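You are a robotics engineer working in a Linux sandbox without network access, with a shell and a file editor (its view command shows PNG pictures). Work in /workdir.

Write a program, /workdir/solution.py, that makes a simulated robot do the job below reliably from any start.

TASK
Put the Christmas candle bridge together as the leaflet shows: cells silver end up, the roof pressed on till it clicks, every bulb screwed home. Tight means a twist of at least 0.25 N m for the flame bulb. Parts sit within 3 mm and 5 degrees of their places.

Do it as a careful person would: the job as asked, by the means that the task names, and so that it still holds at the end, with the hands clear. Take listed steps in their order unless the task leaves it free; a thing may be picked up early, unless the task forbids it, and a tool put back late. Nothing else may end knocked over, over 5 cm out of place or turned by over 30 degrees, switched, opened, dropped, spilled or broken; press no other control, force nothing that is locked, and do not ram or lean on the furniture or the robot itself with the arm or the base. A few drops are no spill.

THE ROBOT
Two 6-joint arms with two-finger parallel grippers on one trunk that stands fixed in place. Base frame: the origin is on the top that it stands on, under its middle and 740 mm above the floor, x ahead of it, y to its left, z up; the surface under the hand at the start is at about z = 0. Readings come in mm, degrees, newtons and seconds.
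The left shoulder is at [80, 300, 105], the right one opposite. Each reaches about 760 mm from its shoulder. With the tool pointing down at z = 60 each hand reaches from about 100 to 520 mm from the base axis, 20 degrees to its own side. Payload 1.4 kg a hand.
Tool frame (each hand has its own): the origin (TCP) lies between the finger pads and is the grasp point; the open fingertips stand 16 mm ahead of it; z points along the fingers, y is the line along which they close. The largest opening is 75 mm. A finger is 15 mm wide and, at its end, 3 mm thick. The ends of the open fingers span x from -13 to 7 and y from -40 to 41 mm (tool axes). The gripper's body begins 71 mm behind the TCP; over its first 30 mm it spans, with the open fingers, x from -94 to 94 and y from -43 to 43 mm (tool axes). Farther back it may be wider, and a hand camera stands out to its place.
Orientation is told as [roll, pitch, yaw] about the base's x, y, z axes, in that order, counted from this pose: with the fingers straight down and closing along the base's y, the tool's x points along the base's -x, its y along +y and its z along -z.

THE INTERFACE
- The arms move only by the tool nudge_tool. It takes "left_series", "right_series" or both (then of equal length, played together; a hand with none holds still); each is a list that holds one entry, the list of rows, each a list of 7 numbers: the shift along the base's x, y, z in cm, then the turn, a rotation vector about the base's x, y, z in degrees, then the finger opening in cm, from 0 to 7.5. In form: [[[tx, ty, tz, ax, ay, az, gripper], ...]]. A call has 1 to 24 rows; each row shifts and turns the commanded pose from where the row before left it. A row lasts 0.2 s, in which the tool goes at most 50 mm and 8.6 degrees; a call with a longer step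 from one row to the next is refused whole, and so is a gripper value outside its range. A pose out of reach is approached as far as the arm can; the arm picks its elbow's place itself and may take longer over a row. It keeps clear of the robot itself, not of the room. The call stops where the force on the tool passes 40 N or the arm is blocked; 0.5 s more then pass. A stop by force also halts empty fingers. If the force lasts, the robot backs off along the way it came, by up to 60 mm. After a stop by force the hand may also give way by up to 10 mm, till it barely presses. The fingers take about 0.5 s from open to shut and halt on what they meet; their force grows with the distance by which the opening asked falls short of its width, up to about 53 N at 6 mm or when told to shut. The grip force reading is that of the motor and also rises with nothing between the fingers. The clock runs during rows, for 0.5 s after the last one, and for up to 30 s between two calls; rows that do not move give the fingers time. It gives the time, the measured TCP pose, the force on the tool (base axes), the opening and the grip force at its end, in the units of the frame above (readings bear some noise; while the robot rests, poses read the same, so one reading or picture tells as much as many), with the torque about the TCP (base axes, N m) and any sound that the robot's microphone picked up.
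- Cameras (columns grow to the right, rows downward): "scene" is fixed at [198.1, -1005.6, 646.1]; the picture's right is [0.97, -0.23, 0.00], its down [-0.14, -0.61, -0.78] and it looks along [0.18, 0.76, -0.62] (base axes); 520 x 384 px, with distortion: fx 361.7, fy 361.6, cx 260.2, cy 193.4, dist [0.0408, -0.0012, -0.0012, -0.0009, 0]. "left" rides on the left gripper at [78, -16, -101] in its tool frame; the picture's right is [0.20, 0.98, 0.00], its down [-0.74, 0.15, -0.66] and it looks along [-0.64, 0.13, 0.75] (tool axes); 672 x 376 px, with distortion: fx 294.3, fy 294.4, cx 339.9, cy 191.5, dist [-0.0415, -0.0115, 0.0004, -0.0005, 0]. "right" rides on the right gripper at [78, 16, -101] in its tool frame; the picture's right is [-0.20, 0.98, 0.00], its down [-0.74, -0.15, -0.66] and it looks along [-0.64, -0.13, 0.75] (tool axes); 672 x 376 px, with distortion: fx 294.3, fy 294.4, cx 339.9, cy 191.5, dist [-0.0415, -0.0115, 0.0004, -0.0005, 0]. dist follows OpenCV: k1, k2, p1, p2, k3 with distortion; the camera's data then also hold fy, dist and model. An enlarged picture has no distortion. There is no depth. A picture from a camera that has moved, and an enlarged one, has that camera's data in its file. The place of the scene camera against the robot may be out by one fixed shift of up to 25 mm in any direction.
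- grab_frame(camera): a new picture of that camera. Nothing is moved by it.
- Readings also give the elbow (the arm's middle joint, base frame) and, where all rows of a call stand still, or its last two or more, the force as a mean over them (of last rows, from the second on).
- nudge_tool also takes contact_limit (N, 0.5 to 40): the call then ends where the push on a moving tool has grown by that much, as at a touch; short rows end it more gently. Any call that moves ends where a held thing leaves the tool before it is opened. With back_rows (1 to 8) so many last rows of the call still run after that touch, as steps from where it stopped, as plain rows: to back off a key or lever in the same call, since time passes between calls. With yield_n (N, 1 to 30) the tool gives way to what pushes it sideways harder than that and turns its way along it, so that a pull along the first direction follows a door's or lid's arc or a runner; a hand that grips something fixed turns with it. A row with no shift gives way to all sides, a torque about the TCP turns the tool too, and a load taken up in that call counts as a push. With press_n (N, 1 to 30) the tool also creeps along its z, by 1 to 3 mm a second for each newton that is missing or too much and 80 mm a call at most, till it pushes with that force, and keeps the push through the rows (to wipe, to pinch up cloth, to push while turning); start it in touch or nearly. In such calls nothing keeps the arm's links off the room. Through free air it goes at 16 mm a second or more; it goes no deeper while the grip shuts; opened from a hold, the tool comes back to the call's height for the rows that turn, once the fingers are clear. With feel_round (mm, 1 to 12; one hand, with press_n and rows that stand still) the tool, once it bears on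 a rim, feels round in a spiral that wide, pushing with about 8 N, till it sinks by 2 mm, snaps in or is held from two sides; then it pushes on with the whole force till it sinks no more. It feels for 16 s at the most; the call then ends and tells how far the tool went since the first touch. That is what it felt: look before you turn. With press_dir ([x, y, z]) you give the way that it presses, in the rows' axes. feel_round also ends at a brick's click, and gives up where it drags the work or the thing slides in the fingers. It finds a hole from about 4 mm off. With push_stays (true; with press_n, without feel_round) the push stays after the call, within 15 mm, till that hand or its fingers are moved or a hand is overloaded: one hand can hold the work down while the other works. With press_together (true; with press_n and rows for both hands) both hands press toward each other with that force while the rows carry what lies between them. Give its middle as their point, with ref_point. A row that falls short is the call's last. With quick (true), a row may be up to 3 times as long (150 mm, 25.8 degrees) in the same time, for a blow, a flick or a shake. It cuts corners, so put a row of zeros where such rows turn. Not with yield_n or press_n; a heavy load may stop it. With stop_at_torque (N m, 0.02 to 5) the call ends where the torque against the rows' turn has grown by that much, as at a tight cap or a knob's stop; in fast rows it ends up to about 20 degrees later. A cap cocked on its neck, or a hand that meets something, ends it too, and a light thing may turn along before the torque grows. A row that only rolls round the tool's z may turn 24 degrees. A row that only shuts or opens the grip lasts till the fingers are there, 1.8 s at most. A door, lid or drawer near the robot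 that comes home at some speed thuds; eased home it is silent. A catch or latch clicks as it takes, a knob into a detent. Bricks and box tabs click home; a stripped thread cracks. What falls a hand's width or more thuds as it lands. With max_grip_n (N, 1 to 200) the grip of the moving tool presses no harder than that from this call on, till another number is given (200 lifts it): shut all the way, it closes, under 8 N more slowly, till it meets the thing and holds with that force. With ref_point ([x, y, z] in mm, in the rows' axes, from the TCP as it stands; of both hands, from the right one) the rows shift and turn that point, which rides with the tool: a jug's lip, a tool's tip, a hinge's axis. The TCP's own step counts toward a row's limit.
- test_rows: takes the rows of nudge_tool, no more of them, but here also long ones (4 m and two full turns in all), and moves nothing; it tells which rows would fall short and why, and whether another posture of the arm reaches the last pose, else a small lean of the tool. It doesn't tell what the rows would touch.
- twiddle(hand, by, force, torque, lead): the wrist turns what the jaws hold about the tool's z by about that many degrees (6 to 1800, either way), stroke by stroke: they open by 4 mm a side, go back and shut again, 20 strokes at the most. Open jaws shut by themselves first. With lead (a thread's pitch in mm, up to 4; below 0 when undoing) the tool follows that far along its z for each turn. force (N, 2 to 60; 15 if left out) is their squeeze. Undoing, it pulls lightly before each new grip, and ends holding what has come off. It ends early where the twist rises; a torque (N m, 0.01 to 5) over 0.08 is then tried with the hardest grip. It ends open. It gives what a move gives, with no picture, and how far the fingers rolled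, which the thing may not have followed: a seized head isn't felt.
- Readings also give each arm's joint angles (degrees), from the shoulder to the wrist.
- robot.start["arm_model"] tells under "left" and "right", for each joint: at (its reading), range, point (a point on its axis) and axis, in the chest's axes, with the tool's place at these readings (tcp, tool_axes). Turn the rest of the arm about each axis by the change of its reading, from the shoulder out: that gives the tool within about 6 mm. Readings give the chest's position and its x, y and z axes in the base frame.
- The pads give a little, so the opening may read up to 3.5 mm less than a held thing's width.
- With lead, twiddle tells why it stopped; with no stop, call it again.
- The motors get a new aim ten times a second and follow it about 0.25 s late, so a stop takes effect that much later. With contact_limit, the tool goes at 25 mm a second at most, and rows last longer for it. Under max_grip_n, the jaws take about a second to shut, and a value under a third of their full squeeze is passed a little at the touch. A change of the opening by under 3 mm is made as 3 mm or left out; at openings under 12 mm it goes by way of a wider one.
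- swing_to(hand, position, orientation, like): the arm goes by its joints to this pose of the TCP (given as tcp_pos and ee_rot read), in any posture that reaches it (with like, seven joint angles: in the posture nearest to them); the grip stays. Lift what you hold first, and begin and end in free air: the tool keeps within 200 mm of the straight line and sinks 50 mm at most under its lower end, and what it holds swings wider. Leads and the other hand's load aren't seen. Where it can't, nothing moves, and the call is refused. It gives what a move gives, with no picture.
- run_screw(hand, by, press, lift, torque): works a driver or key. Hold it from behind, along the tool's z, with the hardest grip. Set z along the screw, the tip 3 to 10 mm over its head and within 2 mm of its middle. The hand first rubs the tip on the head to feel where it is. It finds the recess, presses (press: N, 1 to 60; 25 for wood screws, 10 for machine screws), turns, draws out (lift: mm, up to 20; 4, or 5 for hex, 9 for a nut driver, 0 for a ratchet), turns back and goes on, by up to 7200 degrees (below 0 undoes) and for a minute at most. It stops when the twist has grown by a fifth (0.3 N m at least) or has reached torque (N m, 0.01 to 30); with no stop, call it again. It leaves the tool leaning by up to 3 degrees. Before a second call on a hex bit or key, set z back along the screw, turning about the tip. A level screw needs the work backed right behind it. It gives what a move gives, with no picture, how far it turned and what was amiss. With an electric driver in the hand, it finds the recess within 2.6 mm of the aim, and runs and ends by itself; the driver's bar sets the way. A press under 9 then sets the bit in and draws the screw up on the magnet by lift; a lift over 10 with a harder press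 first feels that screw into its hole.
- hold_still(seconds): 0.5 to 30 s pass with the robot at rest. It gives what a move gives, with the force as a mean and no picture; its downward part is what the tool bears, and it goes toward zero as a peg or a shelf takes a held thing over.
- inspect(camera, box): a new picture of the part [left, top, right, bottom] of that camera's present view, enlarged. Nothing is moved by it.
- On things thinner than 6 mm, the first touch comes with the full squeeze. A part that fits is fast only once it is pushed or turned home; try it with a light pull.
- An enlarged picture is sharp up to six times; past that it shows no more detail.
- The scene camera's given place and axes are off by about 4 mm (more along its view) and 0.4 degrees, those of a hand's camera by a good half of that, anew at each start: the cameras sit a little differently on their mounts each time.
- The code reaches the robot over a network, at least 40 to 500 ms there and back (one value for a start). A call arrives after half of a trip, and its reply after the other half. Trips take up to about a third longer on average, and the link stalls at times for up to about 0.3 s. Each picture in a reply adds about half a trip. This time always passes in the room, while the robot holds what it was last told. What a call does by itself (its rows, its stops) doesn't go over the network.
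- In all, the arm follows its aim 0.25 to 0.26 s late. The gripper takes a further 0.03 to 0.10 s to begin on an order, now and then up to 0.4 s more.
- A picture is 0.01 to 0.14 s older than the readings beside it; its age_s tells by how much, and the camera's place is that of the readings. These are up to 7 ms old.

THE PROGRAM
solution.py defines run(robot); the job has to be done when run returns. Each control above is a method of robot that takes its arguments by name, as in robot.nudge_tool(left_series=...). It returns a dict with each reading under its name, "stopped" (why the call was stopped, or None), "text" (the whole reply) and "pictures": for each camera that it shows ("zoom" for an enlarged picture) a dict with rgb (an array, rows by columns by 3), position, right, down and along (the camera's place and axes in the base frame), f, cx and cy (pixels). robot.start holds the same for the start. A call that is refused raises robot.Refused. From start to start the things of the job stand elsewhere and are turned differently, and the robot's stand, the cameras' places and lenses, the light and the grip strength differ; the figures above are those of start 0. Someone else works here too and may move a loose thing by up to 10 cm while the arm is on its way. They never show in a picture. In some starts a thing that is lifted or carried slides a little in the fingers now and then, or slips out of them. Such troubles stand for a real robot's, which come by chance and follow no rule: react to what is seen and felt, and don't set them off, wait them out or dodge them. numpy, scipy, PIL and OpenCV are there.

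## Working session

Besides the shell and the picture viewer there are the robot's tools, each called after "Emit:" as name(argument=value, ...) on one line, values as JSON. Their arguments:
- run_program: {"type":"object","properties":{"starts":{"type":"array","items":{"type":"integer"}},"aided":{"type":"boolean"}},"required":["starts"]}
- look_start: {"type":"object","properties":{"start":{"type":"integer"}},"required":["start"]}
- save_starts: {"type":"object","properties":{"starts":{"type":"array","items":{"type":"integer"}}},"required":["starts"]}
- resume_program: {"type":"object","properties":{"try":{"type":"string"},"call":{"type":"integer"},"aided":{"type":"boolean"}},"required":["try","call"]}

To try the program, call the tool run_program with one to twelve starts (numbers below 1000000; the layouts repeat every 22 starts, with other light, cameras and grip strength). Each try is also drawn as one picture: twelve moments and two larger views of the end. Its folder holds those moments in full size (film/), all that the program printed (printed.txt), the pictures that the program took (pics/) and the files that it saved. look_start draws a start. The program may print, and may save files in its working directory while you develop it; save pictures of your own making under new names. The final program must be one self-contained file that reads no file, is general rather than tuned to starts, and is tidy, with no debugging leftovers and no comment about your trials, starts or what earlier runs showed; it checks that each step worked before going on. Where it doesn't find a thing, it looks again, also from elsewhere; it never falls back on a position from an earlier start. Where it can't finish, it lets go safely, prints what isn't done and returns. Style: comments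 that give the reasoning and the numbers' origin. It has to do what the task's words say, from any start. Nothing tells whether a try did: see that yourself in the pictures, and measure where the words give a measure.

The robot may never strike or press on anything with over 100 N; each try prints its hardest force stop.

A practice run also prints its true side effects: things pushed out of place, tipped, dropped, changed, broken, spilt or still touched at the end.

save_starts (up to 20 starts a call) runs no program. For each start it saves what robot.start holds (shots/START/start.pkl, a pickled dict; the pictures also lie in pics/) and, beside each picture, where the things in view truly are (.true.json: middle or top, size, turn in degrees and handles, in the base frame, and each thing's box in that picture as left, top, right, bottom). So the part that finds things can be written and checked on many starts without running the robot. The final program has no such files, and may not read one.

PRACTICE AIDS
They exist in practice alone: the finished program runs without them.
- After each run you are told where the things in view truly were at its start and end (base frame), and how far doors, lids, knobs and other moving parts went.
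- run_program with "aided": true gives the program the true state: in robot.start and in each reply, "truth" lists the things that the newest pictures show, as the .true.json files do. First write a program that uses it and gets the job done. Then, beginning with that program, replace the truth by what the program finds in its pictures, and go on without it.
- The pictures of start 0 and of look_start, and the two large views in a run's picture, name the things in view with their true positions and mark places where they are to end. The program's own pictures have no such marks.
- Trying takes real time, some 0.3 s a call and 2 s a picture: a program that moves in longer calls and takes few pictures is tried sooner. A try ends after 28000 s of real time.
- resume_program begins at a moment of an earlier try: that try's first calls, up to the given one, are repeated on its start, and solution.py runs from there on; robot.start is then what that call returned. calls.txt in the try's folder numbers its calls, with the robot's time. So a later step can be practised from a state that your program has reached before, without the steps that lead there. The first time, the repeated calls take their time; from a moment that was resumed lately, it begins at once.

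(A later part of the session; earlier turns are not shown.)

View /tmp/sheet.png

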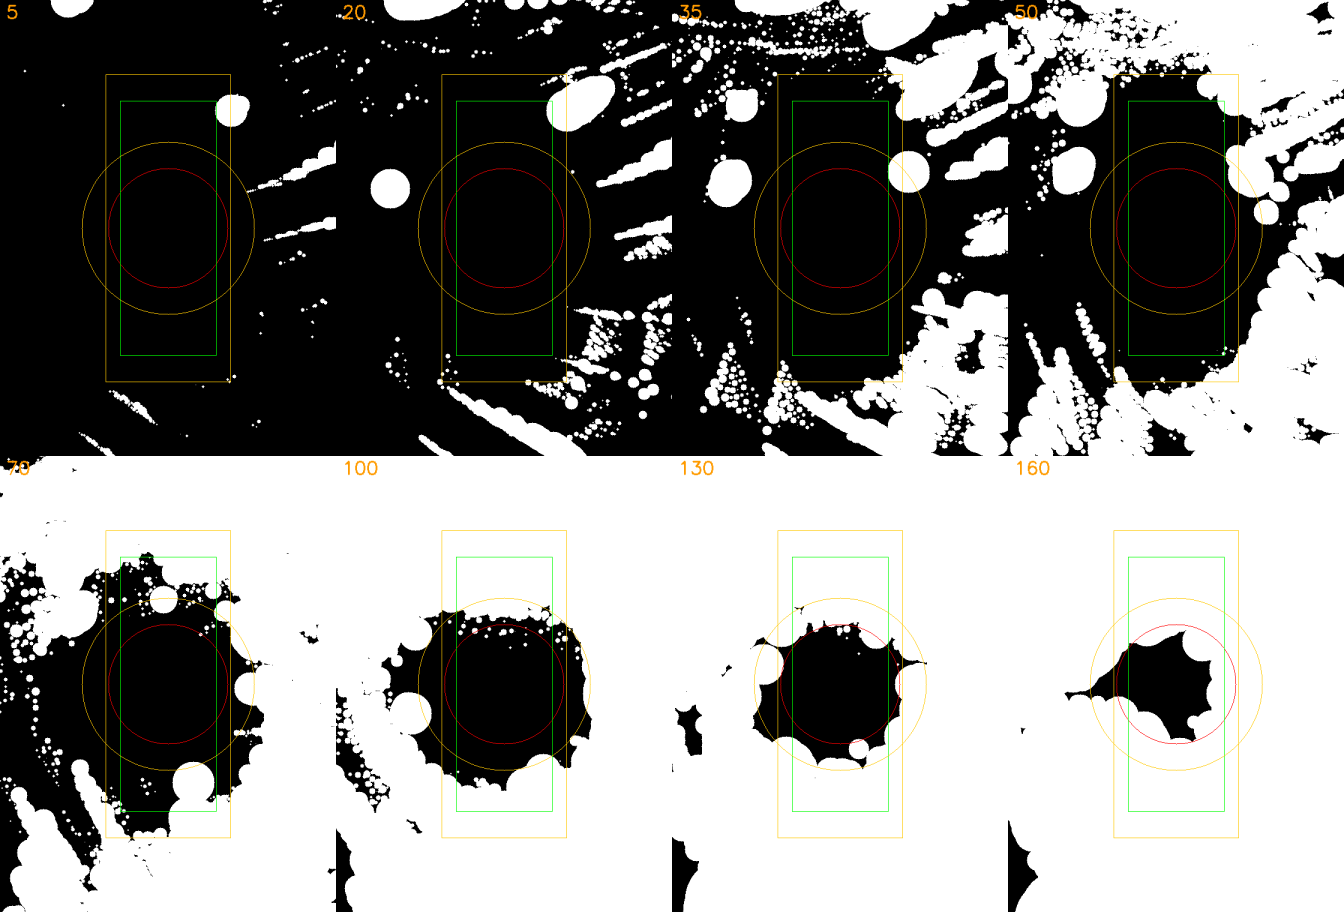

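```bash
cd /workdir; wc -l src/*; cat src/a_base.py src/e_room.py
```

```text
   180 src/a_base.py
   377 src/b_track.py
   118 src/c_things.py
   143 src/d_belief.py
   138 src/e_room.py
   205 src/f_move.py
   263 src/g_scene.py
   243 src/h_crew.py
   213 src/i_plan.py
   160 src/j_hand.py
   235 src/k_fit.py
   133 src/l_job.py
    11 src/z_run.txt
  2419 total
import contextlib
import copy
import functools
import math

import cv2
import numpy as np
from scipy.spatial import ConvexHull
from scipy.spatial.transform import Rotation

cv2.setNumThreads(1)
HANDS = ("left", "right")
EX, EY, EZ = np.eye(3)
DEG = math.pi / 180


# ---------------------------------------------------------------- geometry (mm, radians)

def rot(v):
    """The rotation matrix of a rotation vector, or a stack of them."""
    v = np.asarray(v, float)
    return cv2.Rodrigues(v)[0] if v.ndim == 1 else Rotation.from_rotvec(v).as_matrix()


def rotvec(R):
    """The rotation vector of R; written out because OpenCV rounds tiny turns to nothing."""
    v = np.array([R[2, 1] - R[1, 2], R[0, 2] - R[2, 0], R[1, 0] - R[0, 1]]) / 2
    s, c = np.linalg.norm(v), (np.trace(R) - 1) / 2
    if c < -0.9:
        return cv2.Rodrigues(np.ascontiguousarray(R))[0].ravel()
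    return v * (math.atan2(s, c) / s if s > 1e-9 else 1.0)


def pose(p=(0, 0, 0), R=np.eye(3)):
    """A 4 x 4 pose, or a stack of them."""
    p = np.asarray(p, float)
    T = np.zeros(np.broadcast_shapes(p.shape[:-1], R.shape[:-2]) + (4, 4))
    T[..., :3, :3], T[..., :3, 3], T[..., 3, 3] = R, p, 1.0
    return T


def inv(T):
    R = np.swapaxes(T[..., :3, :3], -1, -2)
    return pose(-(R @ T[..., :3, 3:])[..., 0], R)


def apply(T, X):
    """Points carried by a pose; a stack of poses gives a stack of point sets."""
    X = np.asarray(X, float) @ np.swapaxes(T[..., :3, :3], -1, -2)
    return X + (T[:3, 3] if T.ndim == 2 else T[..., None, :3, 3])


def unit(v):
    v = np.asarray(v, float)
    return v / np.maximum(np.linalg.norm(v, axis=-1, keepdims=True), 1e-12)


def norm(v):
    return float(np.linalg.norm(v))


def cross(a, b):
    return a[..., [1, 2, 0]] * b[..., [2, 0, 1]] - a[..., [2, 0, 1]] * b[..., [1, 2, 0]]


def angle(a, b):
    return math.atan2(norm(cross(a, b)), float(np.dot(a, b)))


def wrap(a):
    return (a + math.pi) % (2 * math.pi) - math.pi


def turn_between(a, b):
    """The smallest rotation that takes direction a to direction b."""
    n = cross(a, b)
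    if norm(n) < 1e-9:
        n = cross(a, EX if abs(a[0]) < 0.9 else EY)
    return rot(unit(n) * angle(a, b))


def shifted(T, d):
    return pose(T[..., :3, 3] + d, T[..., :3, :3])


def turned(T, v, about):
    """T turned by the rotation vector v about a point."""
    return pose(about, rot(v)) @ shifted(T, -np.asarray(about))


def moved(T, step):
    """T shifted by step[:3] and turned about its own origin by step[3:]."""
    return pose(T[:3, 3] + step[:3], rot(step[3:]) @ T[:3, :3])


def gap(A, B):
    """The step that leads from pose A to pose B."""
    return np.concatenate([B[:3, 3] - A[:3, 3], rotvec(B[:3, :3] @ A[:3, :3].T)])


def on_table(x, y, yaw=0.0):
    return pose((x, y, 0), rot(EZ * yaw))


def yaw_of(T):
    return math.atan2(T[1, 0], T[0, 0])


DOWN = np.diag([-1.0, 1.0, -1.0])


def tool_axes(heading, lean=0.0):
    """Tool axes: the hand's camera looks toward `heading`, and the fingers lean that way from straight down."""
    return rot(np.multiply.outer(heading, EZ)) @ rot(np.multiply.outer(lean, -EY)) @ DOWN


def read_pose(reply, hand):
    roll, pitch, yaw = np.radians(reply[hand + "_ee_rot"])
    return pose(reply[hand + "_tcp_pos"], rot(EZ * yaw) @ rot(EY * pitch) @ rot(EX * roll) @ DOWN)


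# ---------------------------------------------------------------- kinematics

class Chain:
    """One arm's kinematics. The link lengths are those of robot.start["arm_model"] folded back to zero angles.

    Its third joint never moves and is left out. All methods also take stacks."""
    SHOULDER, UPPER, FORE, WRIST, REACH, OFFSET = 20.0, 264.0, (-60.0, 245.0), 74.0, 166.3, 44.0

    def __init__(self, start, hand):
        model = start["arm_model"][hand]
        self.sign = 1.0 if hand == "right" else -1.0
        self.foot = np.array([*model["point"][0][:2], start["chest position"][2]]).round()
        self.limits = np.radians(np.delete(np.array(model["range"], float), 2, axis=0))

    def frames(self, q):
        """The tool's pose, and a point on and the direction of each joint's axis."""
        s, q = self.sign, np.asarray(q)[..., None]
        q1, q2, q3, q4, q5, q6 = (q[..., k, :] for k in range(6))
        out, n = np.cos(q1) * EX + s * np.sin(q1) * EY, np.cos(q1) * EY - s * np.sin(q1) * EX

        def tipped(a):
            return out * np.sin(a) + EZ * np.cos(a), out * np.cos(a) - EZ * np.sin(a)

        shoulder = self.foot + self.SHOULDER * out
        elbow = shoulder + self.UPPER * tipped(q2)[0]
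        u, v = tipped(q2 + q3)
        wrist = elbow + self.FORE[1] * u + self.FORE[0] * v
        u, v = tipped(q2 + q3 + q4)
        centre = wrist + self.WRIST * u
        z = u * np.sin(q5) + s * n * np.cos(q5)
        w = cross(z, v)
        x, y = v * np.cos(q6) + s * w * np.sin(q6), w * np.cos(q6) - s * v * np.sin(q6)
        return (pose(centre + self.REACH * z + self.OFFSET * x, np.stack([x, y, z], -1)),
                np.stack([self.foot + 0 * n, shoulder, elbow, wrist, centre, centre], -2),
                np.stack([s * EZ + 0 * n, n, n, n, s * v, s * z], -2))

    def forward(self, q):
        return self.frames(q)[0]

    def inverse(self, T, strict=False):
        """Joint angles with the elbow up, limits unchecked. Out of reach they are the nearest, or NaN if `strict`."""
        s = self.sign
        x, y, z = (T[..., :3, k] for k in range(3))
        centre = T[..., :3, 3] - self.REACH * z - self.OFFSET * x - self.foot
        q1 = np.arctan2(centre[..., 1], centre[..., 0])
        c, d = np.cos(q1), np.sin(q1)
        z_out, z_across = z[..., 0] * c + z[..., 1] * d, z[..., 1] * c - z[..., 0] * d
        pitch = np.arctan2(z_out, z[..., 2]) % (2 * math.pi)
        q5 = np.arctan2(np.hypot(z_out, z[..., 2]), s * z_across)
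        r = np.hypot(centre[..., 0], centre[..., 1]) - self.WRIST * np.sin(pitch) - self.SHOULDER
        h = centre[..., 2] - self.WRIST * np.cos(pitch)
        fore = math.hypot(*self.FORE)
        bend = (r * r + h * h - self.UPPER ** 2 - fore ** 2) / (2 * self.UPPER * fore)
        bend = np.arccos(np.where(strict & (np.abs(bend) > 1), np.nan, bend.clip(-1, 1)))
        q2 = np.arctan2(r, h) - np.arctan2(fore * np.sin(bend), self.UPPER + fore * np.cos(bend))
        q3 = bend - math.atan2(*self.FORE)
        v = np.stack([c * np.cos(pitch), d * np.cos(pitch), -np.sin(pitch)], -1)
        q6 = s * np.arctan2(-(y * v).sum(-1), (x * v).sum(-1))
        return np.stack([s * q1, q2, q3, wrap(pitch - q2 - q3), q5, q6], -1)


# ---------------------------------------------------------------- keeping clear

def balls_between(a, b, radius, count):
    return np.c_[np.linspace(a, b, count), np.full(count, radius)]


def hand_balls(sign, opening):
    """The gripper as balls (x, y, z, radius) in the tool's axes; small and close at the tips, where room is tight."""
    balls = []
    for z, count in ((14.5, 3), (8, 3), (1, 4), (-6, 5), (-13, 5), (-22, 5), (-33, 4), (-45, 4), (-58, 4)):
        r = np.interp(-z, -FINGER[:, 0], FINGER[:, 4]) / 2
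        far = max(-7 - 0.8 * (16 - z), -30) - 1.3 * max(-13 - z, 0)
        for y in (opening / 2 + r, -opening / 2 - r):
            balls.append(balls_between((7 - r, y, z), (far + r, y, z), r, count))
    for x in (-78, -52, -26, -2):
        balls.append(balls_between((x, -30, -85), (x, 30, -85), 15, 4))
    balls.append(balls_between((-44, 0, -112), (-44, 0, -166), 38, 3))
    balls.append(balls_between((5, 6 * sign, -115), (66, 14 * sign, -112), 10, 4))
    balls.append([(84, 16 * sign, -108, 18)])
    return np.vstack(balls)


def arm_balls(points, axes):
    """Upper arm, forearm and wrist as balls; the forearm leaves the elbow 60 mm to one side."""
    _, shoulder, elbow, wrist, centre, _ = np.moveaxis(points, -2, 0)
    along, across = unit(wrist - elbow), cross(unit(wrist - elbow), axes[..., 2, :])
    bend = elbow + 14.3 * along + 58.3 * across
    spans = ((shoulder, elbow, (0.5, 0.67, 0.83, 1)), (bend, wrist, (0, 0.17, 0.33, 0.5, 0.67, 0.83, 1)), (wrist, centre, (0.5,)),
             (centre, centre + 45 * cross(unit(centre - wrist), axes[..., 3, :]), (1,)))
    X = np.stack([a + s * (b - a) for a, b, shares in spans for s in shares], -2)
    return X, np.array([44.0, 44, 44, 52, 48] + [40] * 8)


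class Room:
    """What one arm has to keep clear of: the table's top, and prisms with rounded edges (T, half sizes, radius).

    Its hand also stays above the height `floor`."""

    def __init__(self, arm, prisms, floor=0.0):
        self.arm, self.prisms, self.floor = arm, [], floor
        for T, half, radius in prisms:
            extent = np.abs(T[:3, :3]) @ (half + (radius, radius, 0))
            self.prisms.append((inv(T), half, radius, T[:3, 3] - extent, T[:3, 3] + extent))

    def distances(self, X, radii, far=30.0):
        """For each set of balls in the stack X, how far it is from each prism, counted up to `far`."""
        sets, radii = len(X), np.tile(radii, len(X))
        X = X.reshape(-1, 3)
        found = np.full((sets, len(self.prisms)), far)
        low, high = X.T - radii - far, X.T + radii + far
        all_low, all_high = low.min(1), high.max(1)
        for k, (M, half, radius, lo, hi) in enumerate(self.prisms):
            if (all_low > hi).any() or (all_high < lo).any():
                continue
            near = np.flatnonzero((low[2] < hi[2]) & (low[0] < hi[0]) & (high[0] > lo[0]) & (low[1] < hi[1]) & (high[1] > lo[1]))
            out = np.abs(apply(M, X[near])) - half
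            side, end = np.hypot(np.maximum(out[:, 0], 0), np.maximum(out[:, 1], 0)) - radius, out[:, 2]
            d = np.full(len(X), far)
            d[near] = np.hypot(np.maximum(side, 0), np.maximum(end, 0)) + np.minimum(np.maximum(side, end), 0) - radii[near]
            found[:, k] = d.reshape(sets, -1).min(1)
        return found

    def clearances(self, Q, balls):
        """For each posture, how far the arm and the balls on its tool are from each prism, from itself, and last from the floor.

        What is far from the fingertips is less exactly known and modelled, so it is counted up to 5 mm larger."""
        eye, points, axes = self.arm.links(Q)
        X = apply(eye @ self.arm.tcp, balls[:, :3])
        radii = balls[:, 3] + np.clip((-balls[:, 2] - 20) / 15, 0, 5)
        links, thick = arm_balls(points, axes)
        own = np.linalg.norm(X[:, ::4, None] - links[:, None, :4], axis=-1) - radii[::4, None] - thick[:4] - 24
        return np.c_[self.distances(np.concatenate([X, links], 1), np.r_[radii, thick]), own.min((1, 2)),
                     (links[..., 2] - thick).min(1), (X[..., 2] - radii).min(1) - self.floor]

    def clearance(self, Q, balls):
        return self.clearances(Q, balls).min(1) if len(Q) else np.zeros(0)


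LEVERS = np.array([450.0, 450, 350, 260, 210, 130])  # about how far the hand's outermost part goes for a radian


def length(dq):
    return np.linalg.norm(dq * LEVERS, axis=-1)


def find_route(room, start, goal, balls, rng, margin=14.0):
    """Corners of a free way in joint space, or None. Two trees grow toward each other, then corners are cut."""
    ends = np.array([start, goal])
    tight = room.clearances(ends, balls) - 1  # what is close at either end may be left or neared along a slope

    def free_share(a, b):
        count = int(length(b - a) / 9) + 2
        Q = np.linspace(a, b, count)
        need = np.minimum((tight + 0.12 * length(Q[:, None] - ends)[..., None]).min(1), margin)
        hit = np.flatnonzero((room.clearances(Q, balls) < need).any(1))
        return 1.0 if len(hit) == 0 else max(hit[0] - 2, 0) / count

    def grow(tree, toward, most):
        k = int(np.argmin(length(np.array([q for q, _ in tree]) - toward)))
        a = tree[k][0]
        b = a + (toward - a) * min(1.0, most / max(length(toward - a), 1e-6))
        share = free_share(a, b)
        if share > 0:
            tree.append((a + share * (b - a), k))
        return share

    def branch(tree):
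        k, way = len(tree) - 1, []
        while k is not None:
            way.append(tree[k][0])
            k = tree[k][1]
        return way

    if free_share(start, goal) == 1:
        return [start, goal]
    trees, limits = ([(start, None)], [(goal, None)]), room.arm.limits + np.radians([4, -4])
    for turn in range(700):
        mine, other = trees[turn % 2], trees[1 - turn % 2]
        # Samples lie between the ends, with the arm drawn back and up, and spread wider as the search goes on.
        sample = start + rng.random(6) * (goal - start) - rng.random() * np.radians([0, 30, 10, 0, 0, 0])
        sample = np.clip(sample + rng.normal(size=6) * (0.15 + turn / 400), *limits.T)
        if grow(mine, sample, 250) > 0 and grow(other, mine[-1][0], 9e3) == 1:
            break
    else:
        return None
    way = branch(trees[0])[::-1] + branch(trees[1])[1:]
    for _ in range(25):
        i, j = np.sort(rng.choice(len(way) - 1, 2))
        a, b = (way[k] + rng.random() * (way[k + 1] - way[k]) for k in (i, j))
        if i < j and free_share(a, b) == 1:
            way = way[:i + 1] + [a, b] + way[j + 1:]
    corners, i = [start], 0
    while i < len(way) - 1:
        i = next(j for j in range(len(way) - 1, i, -1) if j == i + 1 or free_share(way[i], way[j]) == 1)
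        corners.append(way[i])
    return corners
```

```bash
cd /workdir; cat src/f_move.py src/i_plan.py
```

```text
# ---------------------------------------------------------------- moving an arm

class Trouble(Exception):
    """A step did not work; the job looks at where things are now and goes on from there."""


class Hand(Arm):
    """An arm that moves. Its angles q are those of the links: the motors' readings with the gears' play taken out."""
    # Both measured by stepping each joint to and fro: a motor stays this far behind its aim, and a link behind its motor.
    STICK = np.radians([0.04, 0.2, 0.17, 0.39, 0.35, 0.35])
    PLAY = np.radians([0.13, 0.13, 0.13, 0.09, 0.09, 0.1])

    def __init__(self, robot, hand, belief):
        super().__init__(robot.start, hand)
        self.robot, self.belief, self.reply = robot, belief, robot.start
        belief.add(self, np.diag(self.DOUBT ** 2))
        self.aim, self.motors, self.flank = read_pose(robot.start, hand), self.q, np.zeros(6)
        self.opening, self.load, self.parking, self.adrift, self.heard = 75.0, None, None, False, ""
        self.first_picture = Picture(robot.start["pictures"][hand])
        self.mount = pose((78.2, 16.2 * self.sign, -100.6), self.camera[:3, :3])  # as the pictures' data have it
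        self.bias = (self.aim @ self.mount - self.first_picture.given)[:3, 3]

    def reading(self, name):
        return np.array(self.reply[f"{self.hand}_{name}"], float)

    def lens(self, pic=None, opening=None):
        """A picture told where it was taken from and where the fingers are in it; or a stand-in, to see what one would show."""
        pic = pic or self.first_picture
        pic.T = self.eye()
        own = fingers(self.reading("finger_gap") if opening is None else opening) + CARRIAGE
        pic.covered = pic.grown(pic.paint(pic.blank(), own, self.tool()), 2)
        return pic

    def play(self, q, flank):
        """A link lags the way its motor last went, unless its weight holds it against one flank."""
        return self.PLAY * np.clip(self.terms(q)[3] / 0.15 - flank, -1, 1)

    def send(self, aims, still=2, **options):
        """Play one row for each aim, then rows at rest. Returns why the arm stopped, or None."""
        steps = [gap(A, B) for A, B in zip([self.aim] + aims, aims)] + [np.zeros(6)] * still
        rows = [[*(s[:3] / 10), *np.degrees(s[3:]), float(self.opening) / 10] for s in steps]
        for i in range(0, len(rows), 24):
            self.reply = self.robot.nudge_tool(**{self.hand + "_series": [rows[i:i + 24]]}, **options)
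            stop = self.note(aims[i:i + 24])
            if stop:
                return stop
        return None

    def note(self, aims):
        """Take in the reply to a move. After a stop, or a row that fell short, the next rows count from where the tool is."""
        self.heard += str(self.reply.get("heard") or "")
        stop = self.reply["stopped"] or ("out of reach" if "out of reach" in self.reply["text"] else None)
        if stop:
            self.reply = self.robot.hold_still(seconds=0.7)  # such a reply comes while the arm still moves
            aims, self.aim, self.adrift = [], read_pose(self.reply, self.hand), True
        motors = self.inverse(read_pose(self.reply, self.hand))
        way = [motors]
        if aims:
            self.aim = aims[-1]
            way = self.inverse(np.array(aims))
            way = way + (motors - way[-1]) * np.linspace(0, 1, len(way) + 1)[1:, None]
        for q in way:
            self.flank = np.clip(self.flank + (q - self.motors) / self.PLAY, -1, 1)
            self.motors = q
        self.belief.arrive(self, motors + self.play(motors, self.flank))
        return stop

    def note_picture(self, pic):
        """Now and then an arm creeps on by a millimetre or two after its move; a picture tells the readings of its own moment."""
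        self.motors = self.inverse(shifted(pic.given, self.bias) @ inv(self.mount))
        self.belief.arrive(self, self.motors + self.play(self.motors, self.flank))

    def aims_for(self, Q):
        """The poses to command so that the links pass through Q: each joint is led by what friction and play take."""
        lead = np.clip((self.inverse(self.aim) - self.motors) / self.STICK, -1, 1)
        flank, last, aims = self.flank, self.q, []
        for q in Q:
            lead = np.clip(lead + (q - last) / (0.15 * DEG), -1, 1)
            flank = np.clip(flank + (q - last) / (0.15 * DEG), -1, 1)
            aims.append(self.forward(np.clip(q - self.play(q, flank) + lead * self.STICK, *self.limits.T)))
            last = q
        return aims

    def follow(self, Q, speed=45.0, still=2, **options):
        """Go along the postures Q at `speed` mm a row at most, easing in and out of the corners. This ends within about 2 mm."""
        way = np.vstack([self.q, Q])
        way = way[np.r_[True, length(np.diff(way, axis=0)) > 1e-6]]
        if len(way) < 2:
            return None
        at = np.r_[0, np.cumsum(length(np.diff(way, axis=0)))]
        heads = unit(np.diff(way, axis=0) * LEVERS)
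        corners = at[np.r_[True, (heads[1:] * heads[:-1]).sum(1) < 0.94, True]]
        fine = np.linspace(0, at[-1], int(at[-1] / 4) + 3)
        T = self.forward(np.array([np.interp(fine, at, x) for x in way.T]).T)
        shift = np.linalg.norm(np.diff(T[:, :3, 3], axis=0), axis=1)
        turn = np.linalg.norm(np.diff(T[:, :3, :3], axis=0), axis=(1, 2)) / math.sqrt(2)
        eased = np.sqrt(15 ** 2 + 50 * np.abs(fine[1:, None] - corners).min(1))
        # A row may be 50 mm and 8.6 degrees; the rest is left for the lead against friction.
        rows = np.r_[0, np.cumsum(np.max([shift / min(speed, 42), turn / (6.5 * DEG), np.diff(fine) / eased], 0))]
        marks = np.interp(np.linspace(0, rows[-1], math.ceil(rows[-1]) + 1)[1:], rows, fine)
        aims = self.aims_for(np.array([np.interp(marks, at, x) for x in way.T]).T)
        stop = self.send(in_short_steps(self.aim, aims), still, **options)
        if still and not stop:
            # The robot does not tell where a press left its aim; where a free move ends shows it.
            astray = gap(T[-1], self.forward(self.q))
            if norm(astray[:3]) > (20 if self.adrift else 7) or norm(astray[3:]) > 3 * DEG:
                self.aim, self.adrift = moved(self.aim, astray), True
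                return "it ended far from its aim"
            self.aim, self.adrift = shifted(self.aim, astray[:3] * (1.0 if self.adrift else 0.25)), False
        return stop

    def line(self, start, goal, step=6.0):
        """The postures along a straight way of the tool, without its beginning."""
        move = gap(start, goal)
        count = math.ceil(max(norm(move[:3]) / step, norm(move[3:]) / (3 * DEG), 1))
        return self.solve(np.array([moved(start, move * s) for s in np.arange(1, count + 1) / count]))

    def turn_joints(self, dq):
        """Add a small turn of the joints to the aim as it is. Calls that may yield run more smoothly, and scatter half as much."""
        T = self.forward(np.linspace(self.motors, self.motors + dq, int(length(dq) / 5) + 2))
        stop = self.send([moved(self.aim, gap(T[0], row)) for row in T[1:]], yield_n=30)
        if stop:
            raise Trouble(f"the {self.hand} hand was stopped: {stop}")

    def shift(self, X, d):
        """Shift the point X, which rides with the tool, by d. The wrist rests: it sticks for 3 mm whenever it turns back."""
        _, points, axes = self.links(self.q)
        self.turn_joints(np.r_[np.linalg.solve(cross(axes[:3], X - points[:3]).T, d), 0, 0, 0])

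    def settle(self, goal, within):
        """Shift until the point between the pads is where the goal puts it. A miss that stays means that it has met something."""
        for most in (15, 6, 4, 3.5):
            now = self.tool()[:3, 3]
            if norm(goal[:3, 3] - now) < within:
                break
            if norm(goal[:3, 3] - now) > most:
                raise Trouble(f"the {self.hand} hand does not get to its place")
            self.shift(now, goal[:3, 3] - now)

    def swing(self, T, height):
        """The shoulder's turn that lifts the pose T by this height, and where that leaves it.

        The work is about level with the shoulder, so this is nearly straight up, and no other joint's sticking bends the way."""
        _, points, axes = self.links(self.q)
        turn = height / cross(axes[1], T[:3, 3] - points[1])[2]
        return turn * np.eye(6)[1], turned(T, axes[1] * turn, points[1])

    def downward(self):
        """Straight down, as the readings have it."""
        return (self.forward(self.q)[:3, :3] @ self.tool()[:3, :3].T @ -EZ).tolist()

    def press(self, force, rows=4):
        """Creep down, by about a third of a millimetre for each row and newton, until the tool pushes with this force."""
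        way, before = np.array(self.downward()), read_pose(self.reply, self.hand)
        self.reply = self.robot.nudge_tool(**{self.hand + "_series": [[[0] * 6 + [self.opening / 10]] * rows]},
                                           press_n=force, press_dir=way.tolist())
        went = gap(before, read_pose(self.reply, self.hand))[:3] @ way
        self.note([shifted(self.aim, way * (went + force / 4 * (not self.adrift)))])
        self.adrift = True
        return went

    def lean_on(self, depth):
        """Put the aim so much lower: the soft arm then pushes on what it holds with about a newton for each millimetre."""
        self.send([shifted(self.aim, depth * np.array(self.downward()))], 0)

    def twist(self, X, turn):
        """Turn about the upright through X. Returns the torque against the turn."""
        start = self.tool()
        shares = np.linspace(0, 1, math.ceil(abs(turn) / (7 * DEG)) + 1)
        T = self.forward(self.solve(np.array([turned(start, EZ * turn * s, X) for s in shares])))
        if np.isnan(T).any():
            raise Trouble("the turn is out of reach")
        stop = self.send([moved(self.aim, gap(T[0], row)) for row in T[1:]])
        if stop:
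            raise Trouble(f"the {self.hand} hand was stopped: {stop}")
        return -np.sign(turn) * self.reading("ft_torque")[2]

    def set_opening(self, opening, force=200, rows=3):
        self.opening = opening
        self.send([], rows, max_grip_n=force)

    def balls(self, opening=None):
        """The hand and its load as balls in the tool's axes."""
        balls = hand_balls(self.sign, self.reading("finger_gap") if opening is None else opening)
        return balls if self.load is None else np.vstack([balls, self.load.kind.balls_at(self.load.grip)])

    def prisms(self, q):
        """This arm in the posture q, as an obstacle to the other."""
        eye, points, axes = self.links(q)
        links = [(pose(c), np.array([0, 0, 44.0]), 44.0) for c in arm_balls(points, axes)[0]]
        return links + [(eye @ self.tcp @ T, half, r) for T, half, r in (slab((-94, -62, -200), (100, 62, -50)),
                                                                       slab((-60, -50, -50), (30, 50, 30)))]


def in_short_steps(start, aims):
    """The same aims, with more put between wherever a step would be too long for one row."""
    short = []
    for aim in aims:
        step = gap(start, aim)
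        count = int(max(norm(step[:3]) / 49, norm(step[3:]) / (8.4 * DEG))) + 1
        short += [moved(start, step * k / count) for k in range(1, count)] + [aim]
        start = aim
    return short


# ---------------------------------------------------------------- choosing how to take a part, and where to bring it

class Hold:
    """The ways to take a kind of part across one width, as poses of the tool in the part's axes.

    Each row brings a point of the pads to the part's axis, `height` above its foot; each column is that row on the part
    turned so that it looks the same. `liked` is the lean against the axis at which the hand's camera sees both the
    part's foot and where it goes; a hold without one only serves to move the part on the table."""

    def __init__(self, width, height, rows, force, liked=None, turns=36, cost=0.0):
        self.width, self.point, self.force, self.liked, self.cost = width, height * EZ, force, liked, cost
        self.grips = np.array([pose(self.point, R) @ pose(-np.array(pad, float)) for R, pad in rows])
        self.turns = pose(R=rot(np.outer(np.arange(turns) * 2 * math.pi / turns, EZ)))

    def tools(self, T, grips=None):
        """The tool's poses for the part at T, or at each of a stack of poses."""
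        return T[..., None, None, :, :] @ self.turns @ (self.grips if grips is None else grips)[:, None]

    def awkwardness(self, grips):
        if self.liked is None:
            return np.full(len(grips), np.inf)
        return np.minimum(((np.arctan2(-grips[:, 2, 0], -grips[:, 2, 2]) / DEG - self.liked) / 25) ** 2, 5)


def from_above(pad, side=0.0):
    return [(tool_axes(side * DEG, lean * DEG), pad) for lean in np.arange(-30, 51, 5.0)]


def round_about(radius):
    """Rows at all leans, each as deep as lets the fingertip's corners stay 3.2 mm above the table that the part lies on."""
    rows = []
    for lean in np.arange(-140, 141, 5.0):
        lying_lean = abs(abs(lean) - 90) * DEG * (abs(lean) >= 40)
        beyond = (radius - 3.2 - 6 * math.sin(lying_lean)) / math.cos(lying_lean)
        rows.append((tool_axes(0.0, lean * DEG), (0.5, 0, 16 - max(beyond, 3))))
    return rows


END_TO_END = [(rot(EX * side * math.pi / 2) @ rot(EZ * askew * DEG), (x, 0, 12)) for side in (-1, 1)
              for x, askew in ((-3.5, 0), (0, 0), (4, 0), (0, -8), (0, 8))]
HOLDS = {CELL: [Hold(14, 43, round_about(7), 25, 15), Hold(50, 25, END_TO_END, 10, turns=72, cost=3)],
         ROOF: [Hold(42.4, 16, from_above((0, 0, 8), 90), 30, 0, turns=2), Hold(68.4, 19, from_above((0, 0, 8)), 30, 15, turns=2, cost=3)],
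         DISH: [Hold(41.8, 9, from_above((1, 0, 12.5)), 20, 20)],
         SLEEVE: [Hold(21.6, 45, round_about(10.8), 15, 35), Hold(61.5, 31, END_TO_END, 10, turns=72, cost=3)],
         BULB: [Hold(20.6, 24, round_about(10.3), 20, 50), Hold(54, 27, END_TO_END, 8, turns=72, cost=3)]}
SCREWING = Hold(20.6, 24, [(tool_axes(0.0, lean * DEG), (0.5, 0, 9)) for lean in np.arange(0, 46, 5.0)], 34)
RISE = 35.0  # the hand comes straight down from this high, and leaves so


class Goal:
    """A part's place in the bridge's axes; `depth` is how far it slides onto or into its seat."""

    def __init__(self, name, kind, at, depth):
        self.name, self.kind, self.place, self.depth = name, kind, pose(at), depth
        self.rise = max(depth + 10, RISE)


# In the leaflet's order; the low posts come before the high ones, so that the hand never reaches past a taller candle.
GOALS = ([Goal(f"cell {k + 1}", CELL, hole - 33.8 * EZ, 33.8) for k, hole in enumerate(CELL_HOLES)]
         + [Goal("the roof", ROOF, COTTAGE + (LIP - 5.8) * EZ, 5.8)]
         + [Goal(f"{kind.name} {k + 1}", kind, STEPS[k] + z * EZ, depth)
            for kind, z, depth in ((DISH, 0, POST), (SLEEVE, 3, POST - 3), (BULB, POST - 9, 9)) for k in (0, 4, 1, 3, 2)])


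class Planner(Crew):
    """Weighs holds and ways by one cost: 0 is easy, about 10 is barely possible."""
    DETOUR = 3.0  # what it costs to put a part down and take it again

    def effort(self, hand, tools, rise, opening, room=None):
        """The cost of bringing the tool straight down to each of these poses, from joints near their ends and from tight spots."""
        cost = np.full(tools.shape[:-2], np.inf)
        slant = np.abs(tools[..., 2, 1])
        which = np.nonzero((slant < 0.36) & (tools[..., 2, 2] < 0.3))
        Q = hand.solve(shifted(tools[which], np.linspace(0, rise, 3)[:, None, None] * EZ))
        leeway = hand.leeway(Q).min(0) / DEG
        ok = leeway > 2.5
        which, Q = tuple(i[ok] for i in which), Q[:, ok]
        cost[which] = (np.maximum(14 - leeway[ok], 0) / 6) ** 2 + (slant[which] / 0.12) ** 2
        if ok.any():
            checked = Q if room else Q[:1]
            clear = (room or Room(hand, [])).clearances(checked.reshape(-1, 6), hand_balls(hand.sign, opening))
            clear = clear.reshape(len(checked), ok.sum(), -1).min(0)
            tight = np.maximum(np.r_[np.full(clear.shape[1] - 1, 9.0), 3.0] - clear, 0)
            cost[which] += np.where(clear.min(1) > 0.8, ((tight / 4.5) ** 2).sum(1), np.inf)
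        return cost

    def fitting(self, hand, hold, goal, grips=None):
        """The cost of fitting the part with each hold, and the tool's poses at the end of it."""
        grips = hold.grips if grips is None else grips
        tools = hold.tools(self.bridge.T @ goal.place, grips)
        return self.effort(hand, tools, goal.rise, hold.width + 8, self.room(hand)) + hold.awkwardness(grips)[:, None], tools

    def poses_of(self, thing, hold, skew=0.0):
        """The poses that a loose part may be taken to have, with its x axis down if it lies.

        With a skew, they are turned on the table: closing fingers turn a light part until it lies along them."""
        T, kind = thing.T, thing.kind
        if kind is not ROOF and T[2, 2] < 0.995:
            T = T @ pose(R=rot(EZ * math.atan2(-T[2, 1], -T[2, 0])))
        T = shifted(T, -min(lowest(kind, T), 0) * EZ)
        poses = [T]
        if kind is SLEEVE and T[2, 2] < 0.5:
            poses.append(turned(T, T[:3, 0] * math.pi, apply(T, kind.centre)))
        if skew:
            poses = [turned(T, EZ * skew * side, apply(T, hold.point)) for T in poses for side in (-1, 1)
                     if hold.liked is not None and (kind is ROOF or T[2, 2] < 0.5)]
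        return np.array(poses).reshape(-1, 4, 4)

    def blockers(self, thing):
        """The loose parts that lie on this one or lean over it."""
        balls = thing.kind.balls_at(thing.T)
        X = balls[:, :3] + np.array([10, 20, 35])[:, None, None] * EZ
        middle = apply(thing.T, thing.kind.centre)
        return [t for kind in PARTS for t in self.loose(kind) if t is not thing and apply(t.T, kind.centre)[2] > middle[2] + 3
                and Room(None, [(t.T @ T, half, r) for T, half, r in kind.prisms]).distances(X, balls[:, 3]).min() < -2.5]

    def free_poses(self, kind, rests, count=90):
        """Ways for a part to lie on bare table in one of these rests, 45 mm from everything else."""
        X = self.grid[np.min([np.linalg.norm(self.grid - hand.foot, axis=1) for hand in self.hands], 0) < 480]
        X = X[(np.abs(apply(inv(self.site), X)[:, :2] - TABLE.mean(0)) < np.ptp(TABLE, axis=0) / 2 - 70).all(1)]
        free = self.room(self.hands[0]).distances(X[:, None], np.zeros(1), 90).min(1)
        X, free = X[free > 45], free[free > 45]
        # Where both arms reach, a part can change hands; such spots are few, so they are drawn more often.
        odds = (free / 90) ** 2 * (1 + 12 * (np.max([np.linalg.norm(X - hand.foot, axis=1) for hand in self.hands], 0) < 520))
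        poses = []
        for x, y, _ in self.rng.choice(X, count, p=odds / odds.sum()):
            rest = rests[self.rng.integers(len(rests))]
            poses.append(on_table(x, y, self.rng.uniform(0, 2 * math.pi)) @ shifted(rest, -apply(rest, kind.centre) * (1, 1, 0)))
        return np.array(poses)

    def way_stations(self, goal, keep=10):
        """Free poses on the table from which the goal can be served at once, and what that costs."""
        poses = self.free_poses(goal.kind, [rest for rest, _ in goal.kind.rests])
        fittings = [(hand, hold, self.fitting(hand, hold, goal)[0].min(1) + hold.cost) for hand in self.hands for hold in HOLDS[goal.kind]]

        def onward(poses, checked):
            costs = [np.full(len(poses), np.inf)]
            for hand, hold, fitting in fittings:
                rows = fitting < fitting.min() + 4
                if rows.any():
                    tools = hold.tools(poses, hold.grips[rows])[:, :, ::1 + 2 * (goal.kind is DISH)]
                    effort = self.effort(hand, tools, RISE, hold.width + 12, self.room(hand) if checked else None)
                    costs.append((effort.min(2) + fitting[rows]).min(1))
            return np.min(costs, 0)

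        rough = onward(poses, False)
        poses = poses[rough < min(rough.min() + 3, 30)][:3 * keep]
        return poses, onward(poses, True)

    def laying(self, hand, hold, stations, grips):
        """The cost of going on by way of each station with each hold, and the tool's poses there."""
        poses, onward = stations
        tools = hold.tools(poses, grips)
        effort = self.effort(hand, shifted(tools, 2.5 * EZ), RISE, hold.width + 10, self.room(hand))  # it may drop the last bit
        return effort + onward[:, None, None] + self.DETOUR, tools

    def takings(self, things, afterwards, skew=0.0):
        """The best way to take one of the things: (cost, hand, thing, hold, the part's pose and the tool's in the thing's axes).

        afterwards(hand, hold, rows) gives the cost of going on with each of these rows of the hold."""
        best = (np.inf,)
        for hand in self.hands:
            for hold in HOLDS[things[0].kind]:
                found = []
                for thing in things:
                    poses = self.poses_of(thing, hold, skew)
                    tools = hold.tools(poses)
                    opening = min(hold.width + 12 + 25 * skew, 75)
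                    found.append((thing, poses, tools, self.effort(hand, tools, RISE, opening, self.room(hand, [thing]))))
                rows = np.any([np.isfinite(effort).any((0, 2)) for *_, effort in found], 0)
                later = np.full(len(rows), np.inf)
                if rows.any():
                    later[rows] = afterwards(hand, hold, rows)
                for thing, poses, tools, effort in found:
                    cost = effort + later[:, None] + hold.cost + (skew / (12 * DEG)) ** 2 + 0.3 * (hand in self.parked)
                    cost += thing.failures * self.rng.uniform(1, 4, cost.shape)  # so that what failed is tried another way
                    if cost.size and cost.min() < best[0]:
                        k = np.unravel_index(cost.argmin(), cost.shape)
                        best = (cost[k], hand, thing, hold, inv(thing.T) @ poses[k[0]], inv(thing.T) @ tools[k])
        return best

    def choose(self, things, goal, at_once=True):
        """The best way to take one of the things for this goal, at once or by way of the table; and the stations weighed."""
        best, stations = (np.inf,), None
        if at_once:
            best = self.takings(things, lambda hand, hold, rows: self.fitting(hand, hold, goal, hold.grips[rows])[0].min(1))
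        for skew in np.radians([0, 12, 22, 32]):
            if best[0] < self.DETOUR + 2 + (skew / (12 * DEG)) ** 2:
                break
            stations = stations or self.way_stations(goal)
            other = self.takings(things, lambda hand, hold, rows: self.laying(hand, hold, stations, hold.grips[rows])[0]
                                 .min((0, 2), initial=np.inf), skew)
            best = min(best, other, key=lambda plan: plan[0])
        return best, stations

    def strokes(self, bulb, rise):
        """How to turn a bulb that stands in its socket: the hand, the row of SCREWING, its first column and the stroke's angle.

        Over the higher posts the fingers cannot point straight down, so the leaning hand goes round the bulb."""
        best = (np.inf,)
        for hand in self.hands:
            effort = worst = self.effort(hand, SCREWING.tools(self.where(bulb)), rise, SCREWING.width + 10, self.room(hand, [bulb]))
            for count in range(1, 16):
                worst = np.maximum(worst, np.roll(effort, count, 1))
                cost = 0.5 * worst + 40 / count + 0.3 * np.arange(len(effort))[:, None] + (hand in self.parked)
                cost += bulb.failures * self.rng.random(cost.shape)
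                if cost.min() < best[0]:
                    best = (cost.min(), hand, *np.unravel_index(cost.argmin(), cost.shape), count * 10 * DEG)
        if len(best) == 1:
            raise Trouble("neither hand can turn the bulb")
        return best[1:]
```

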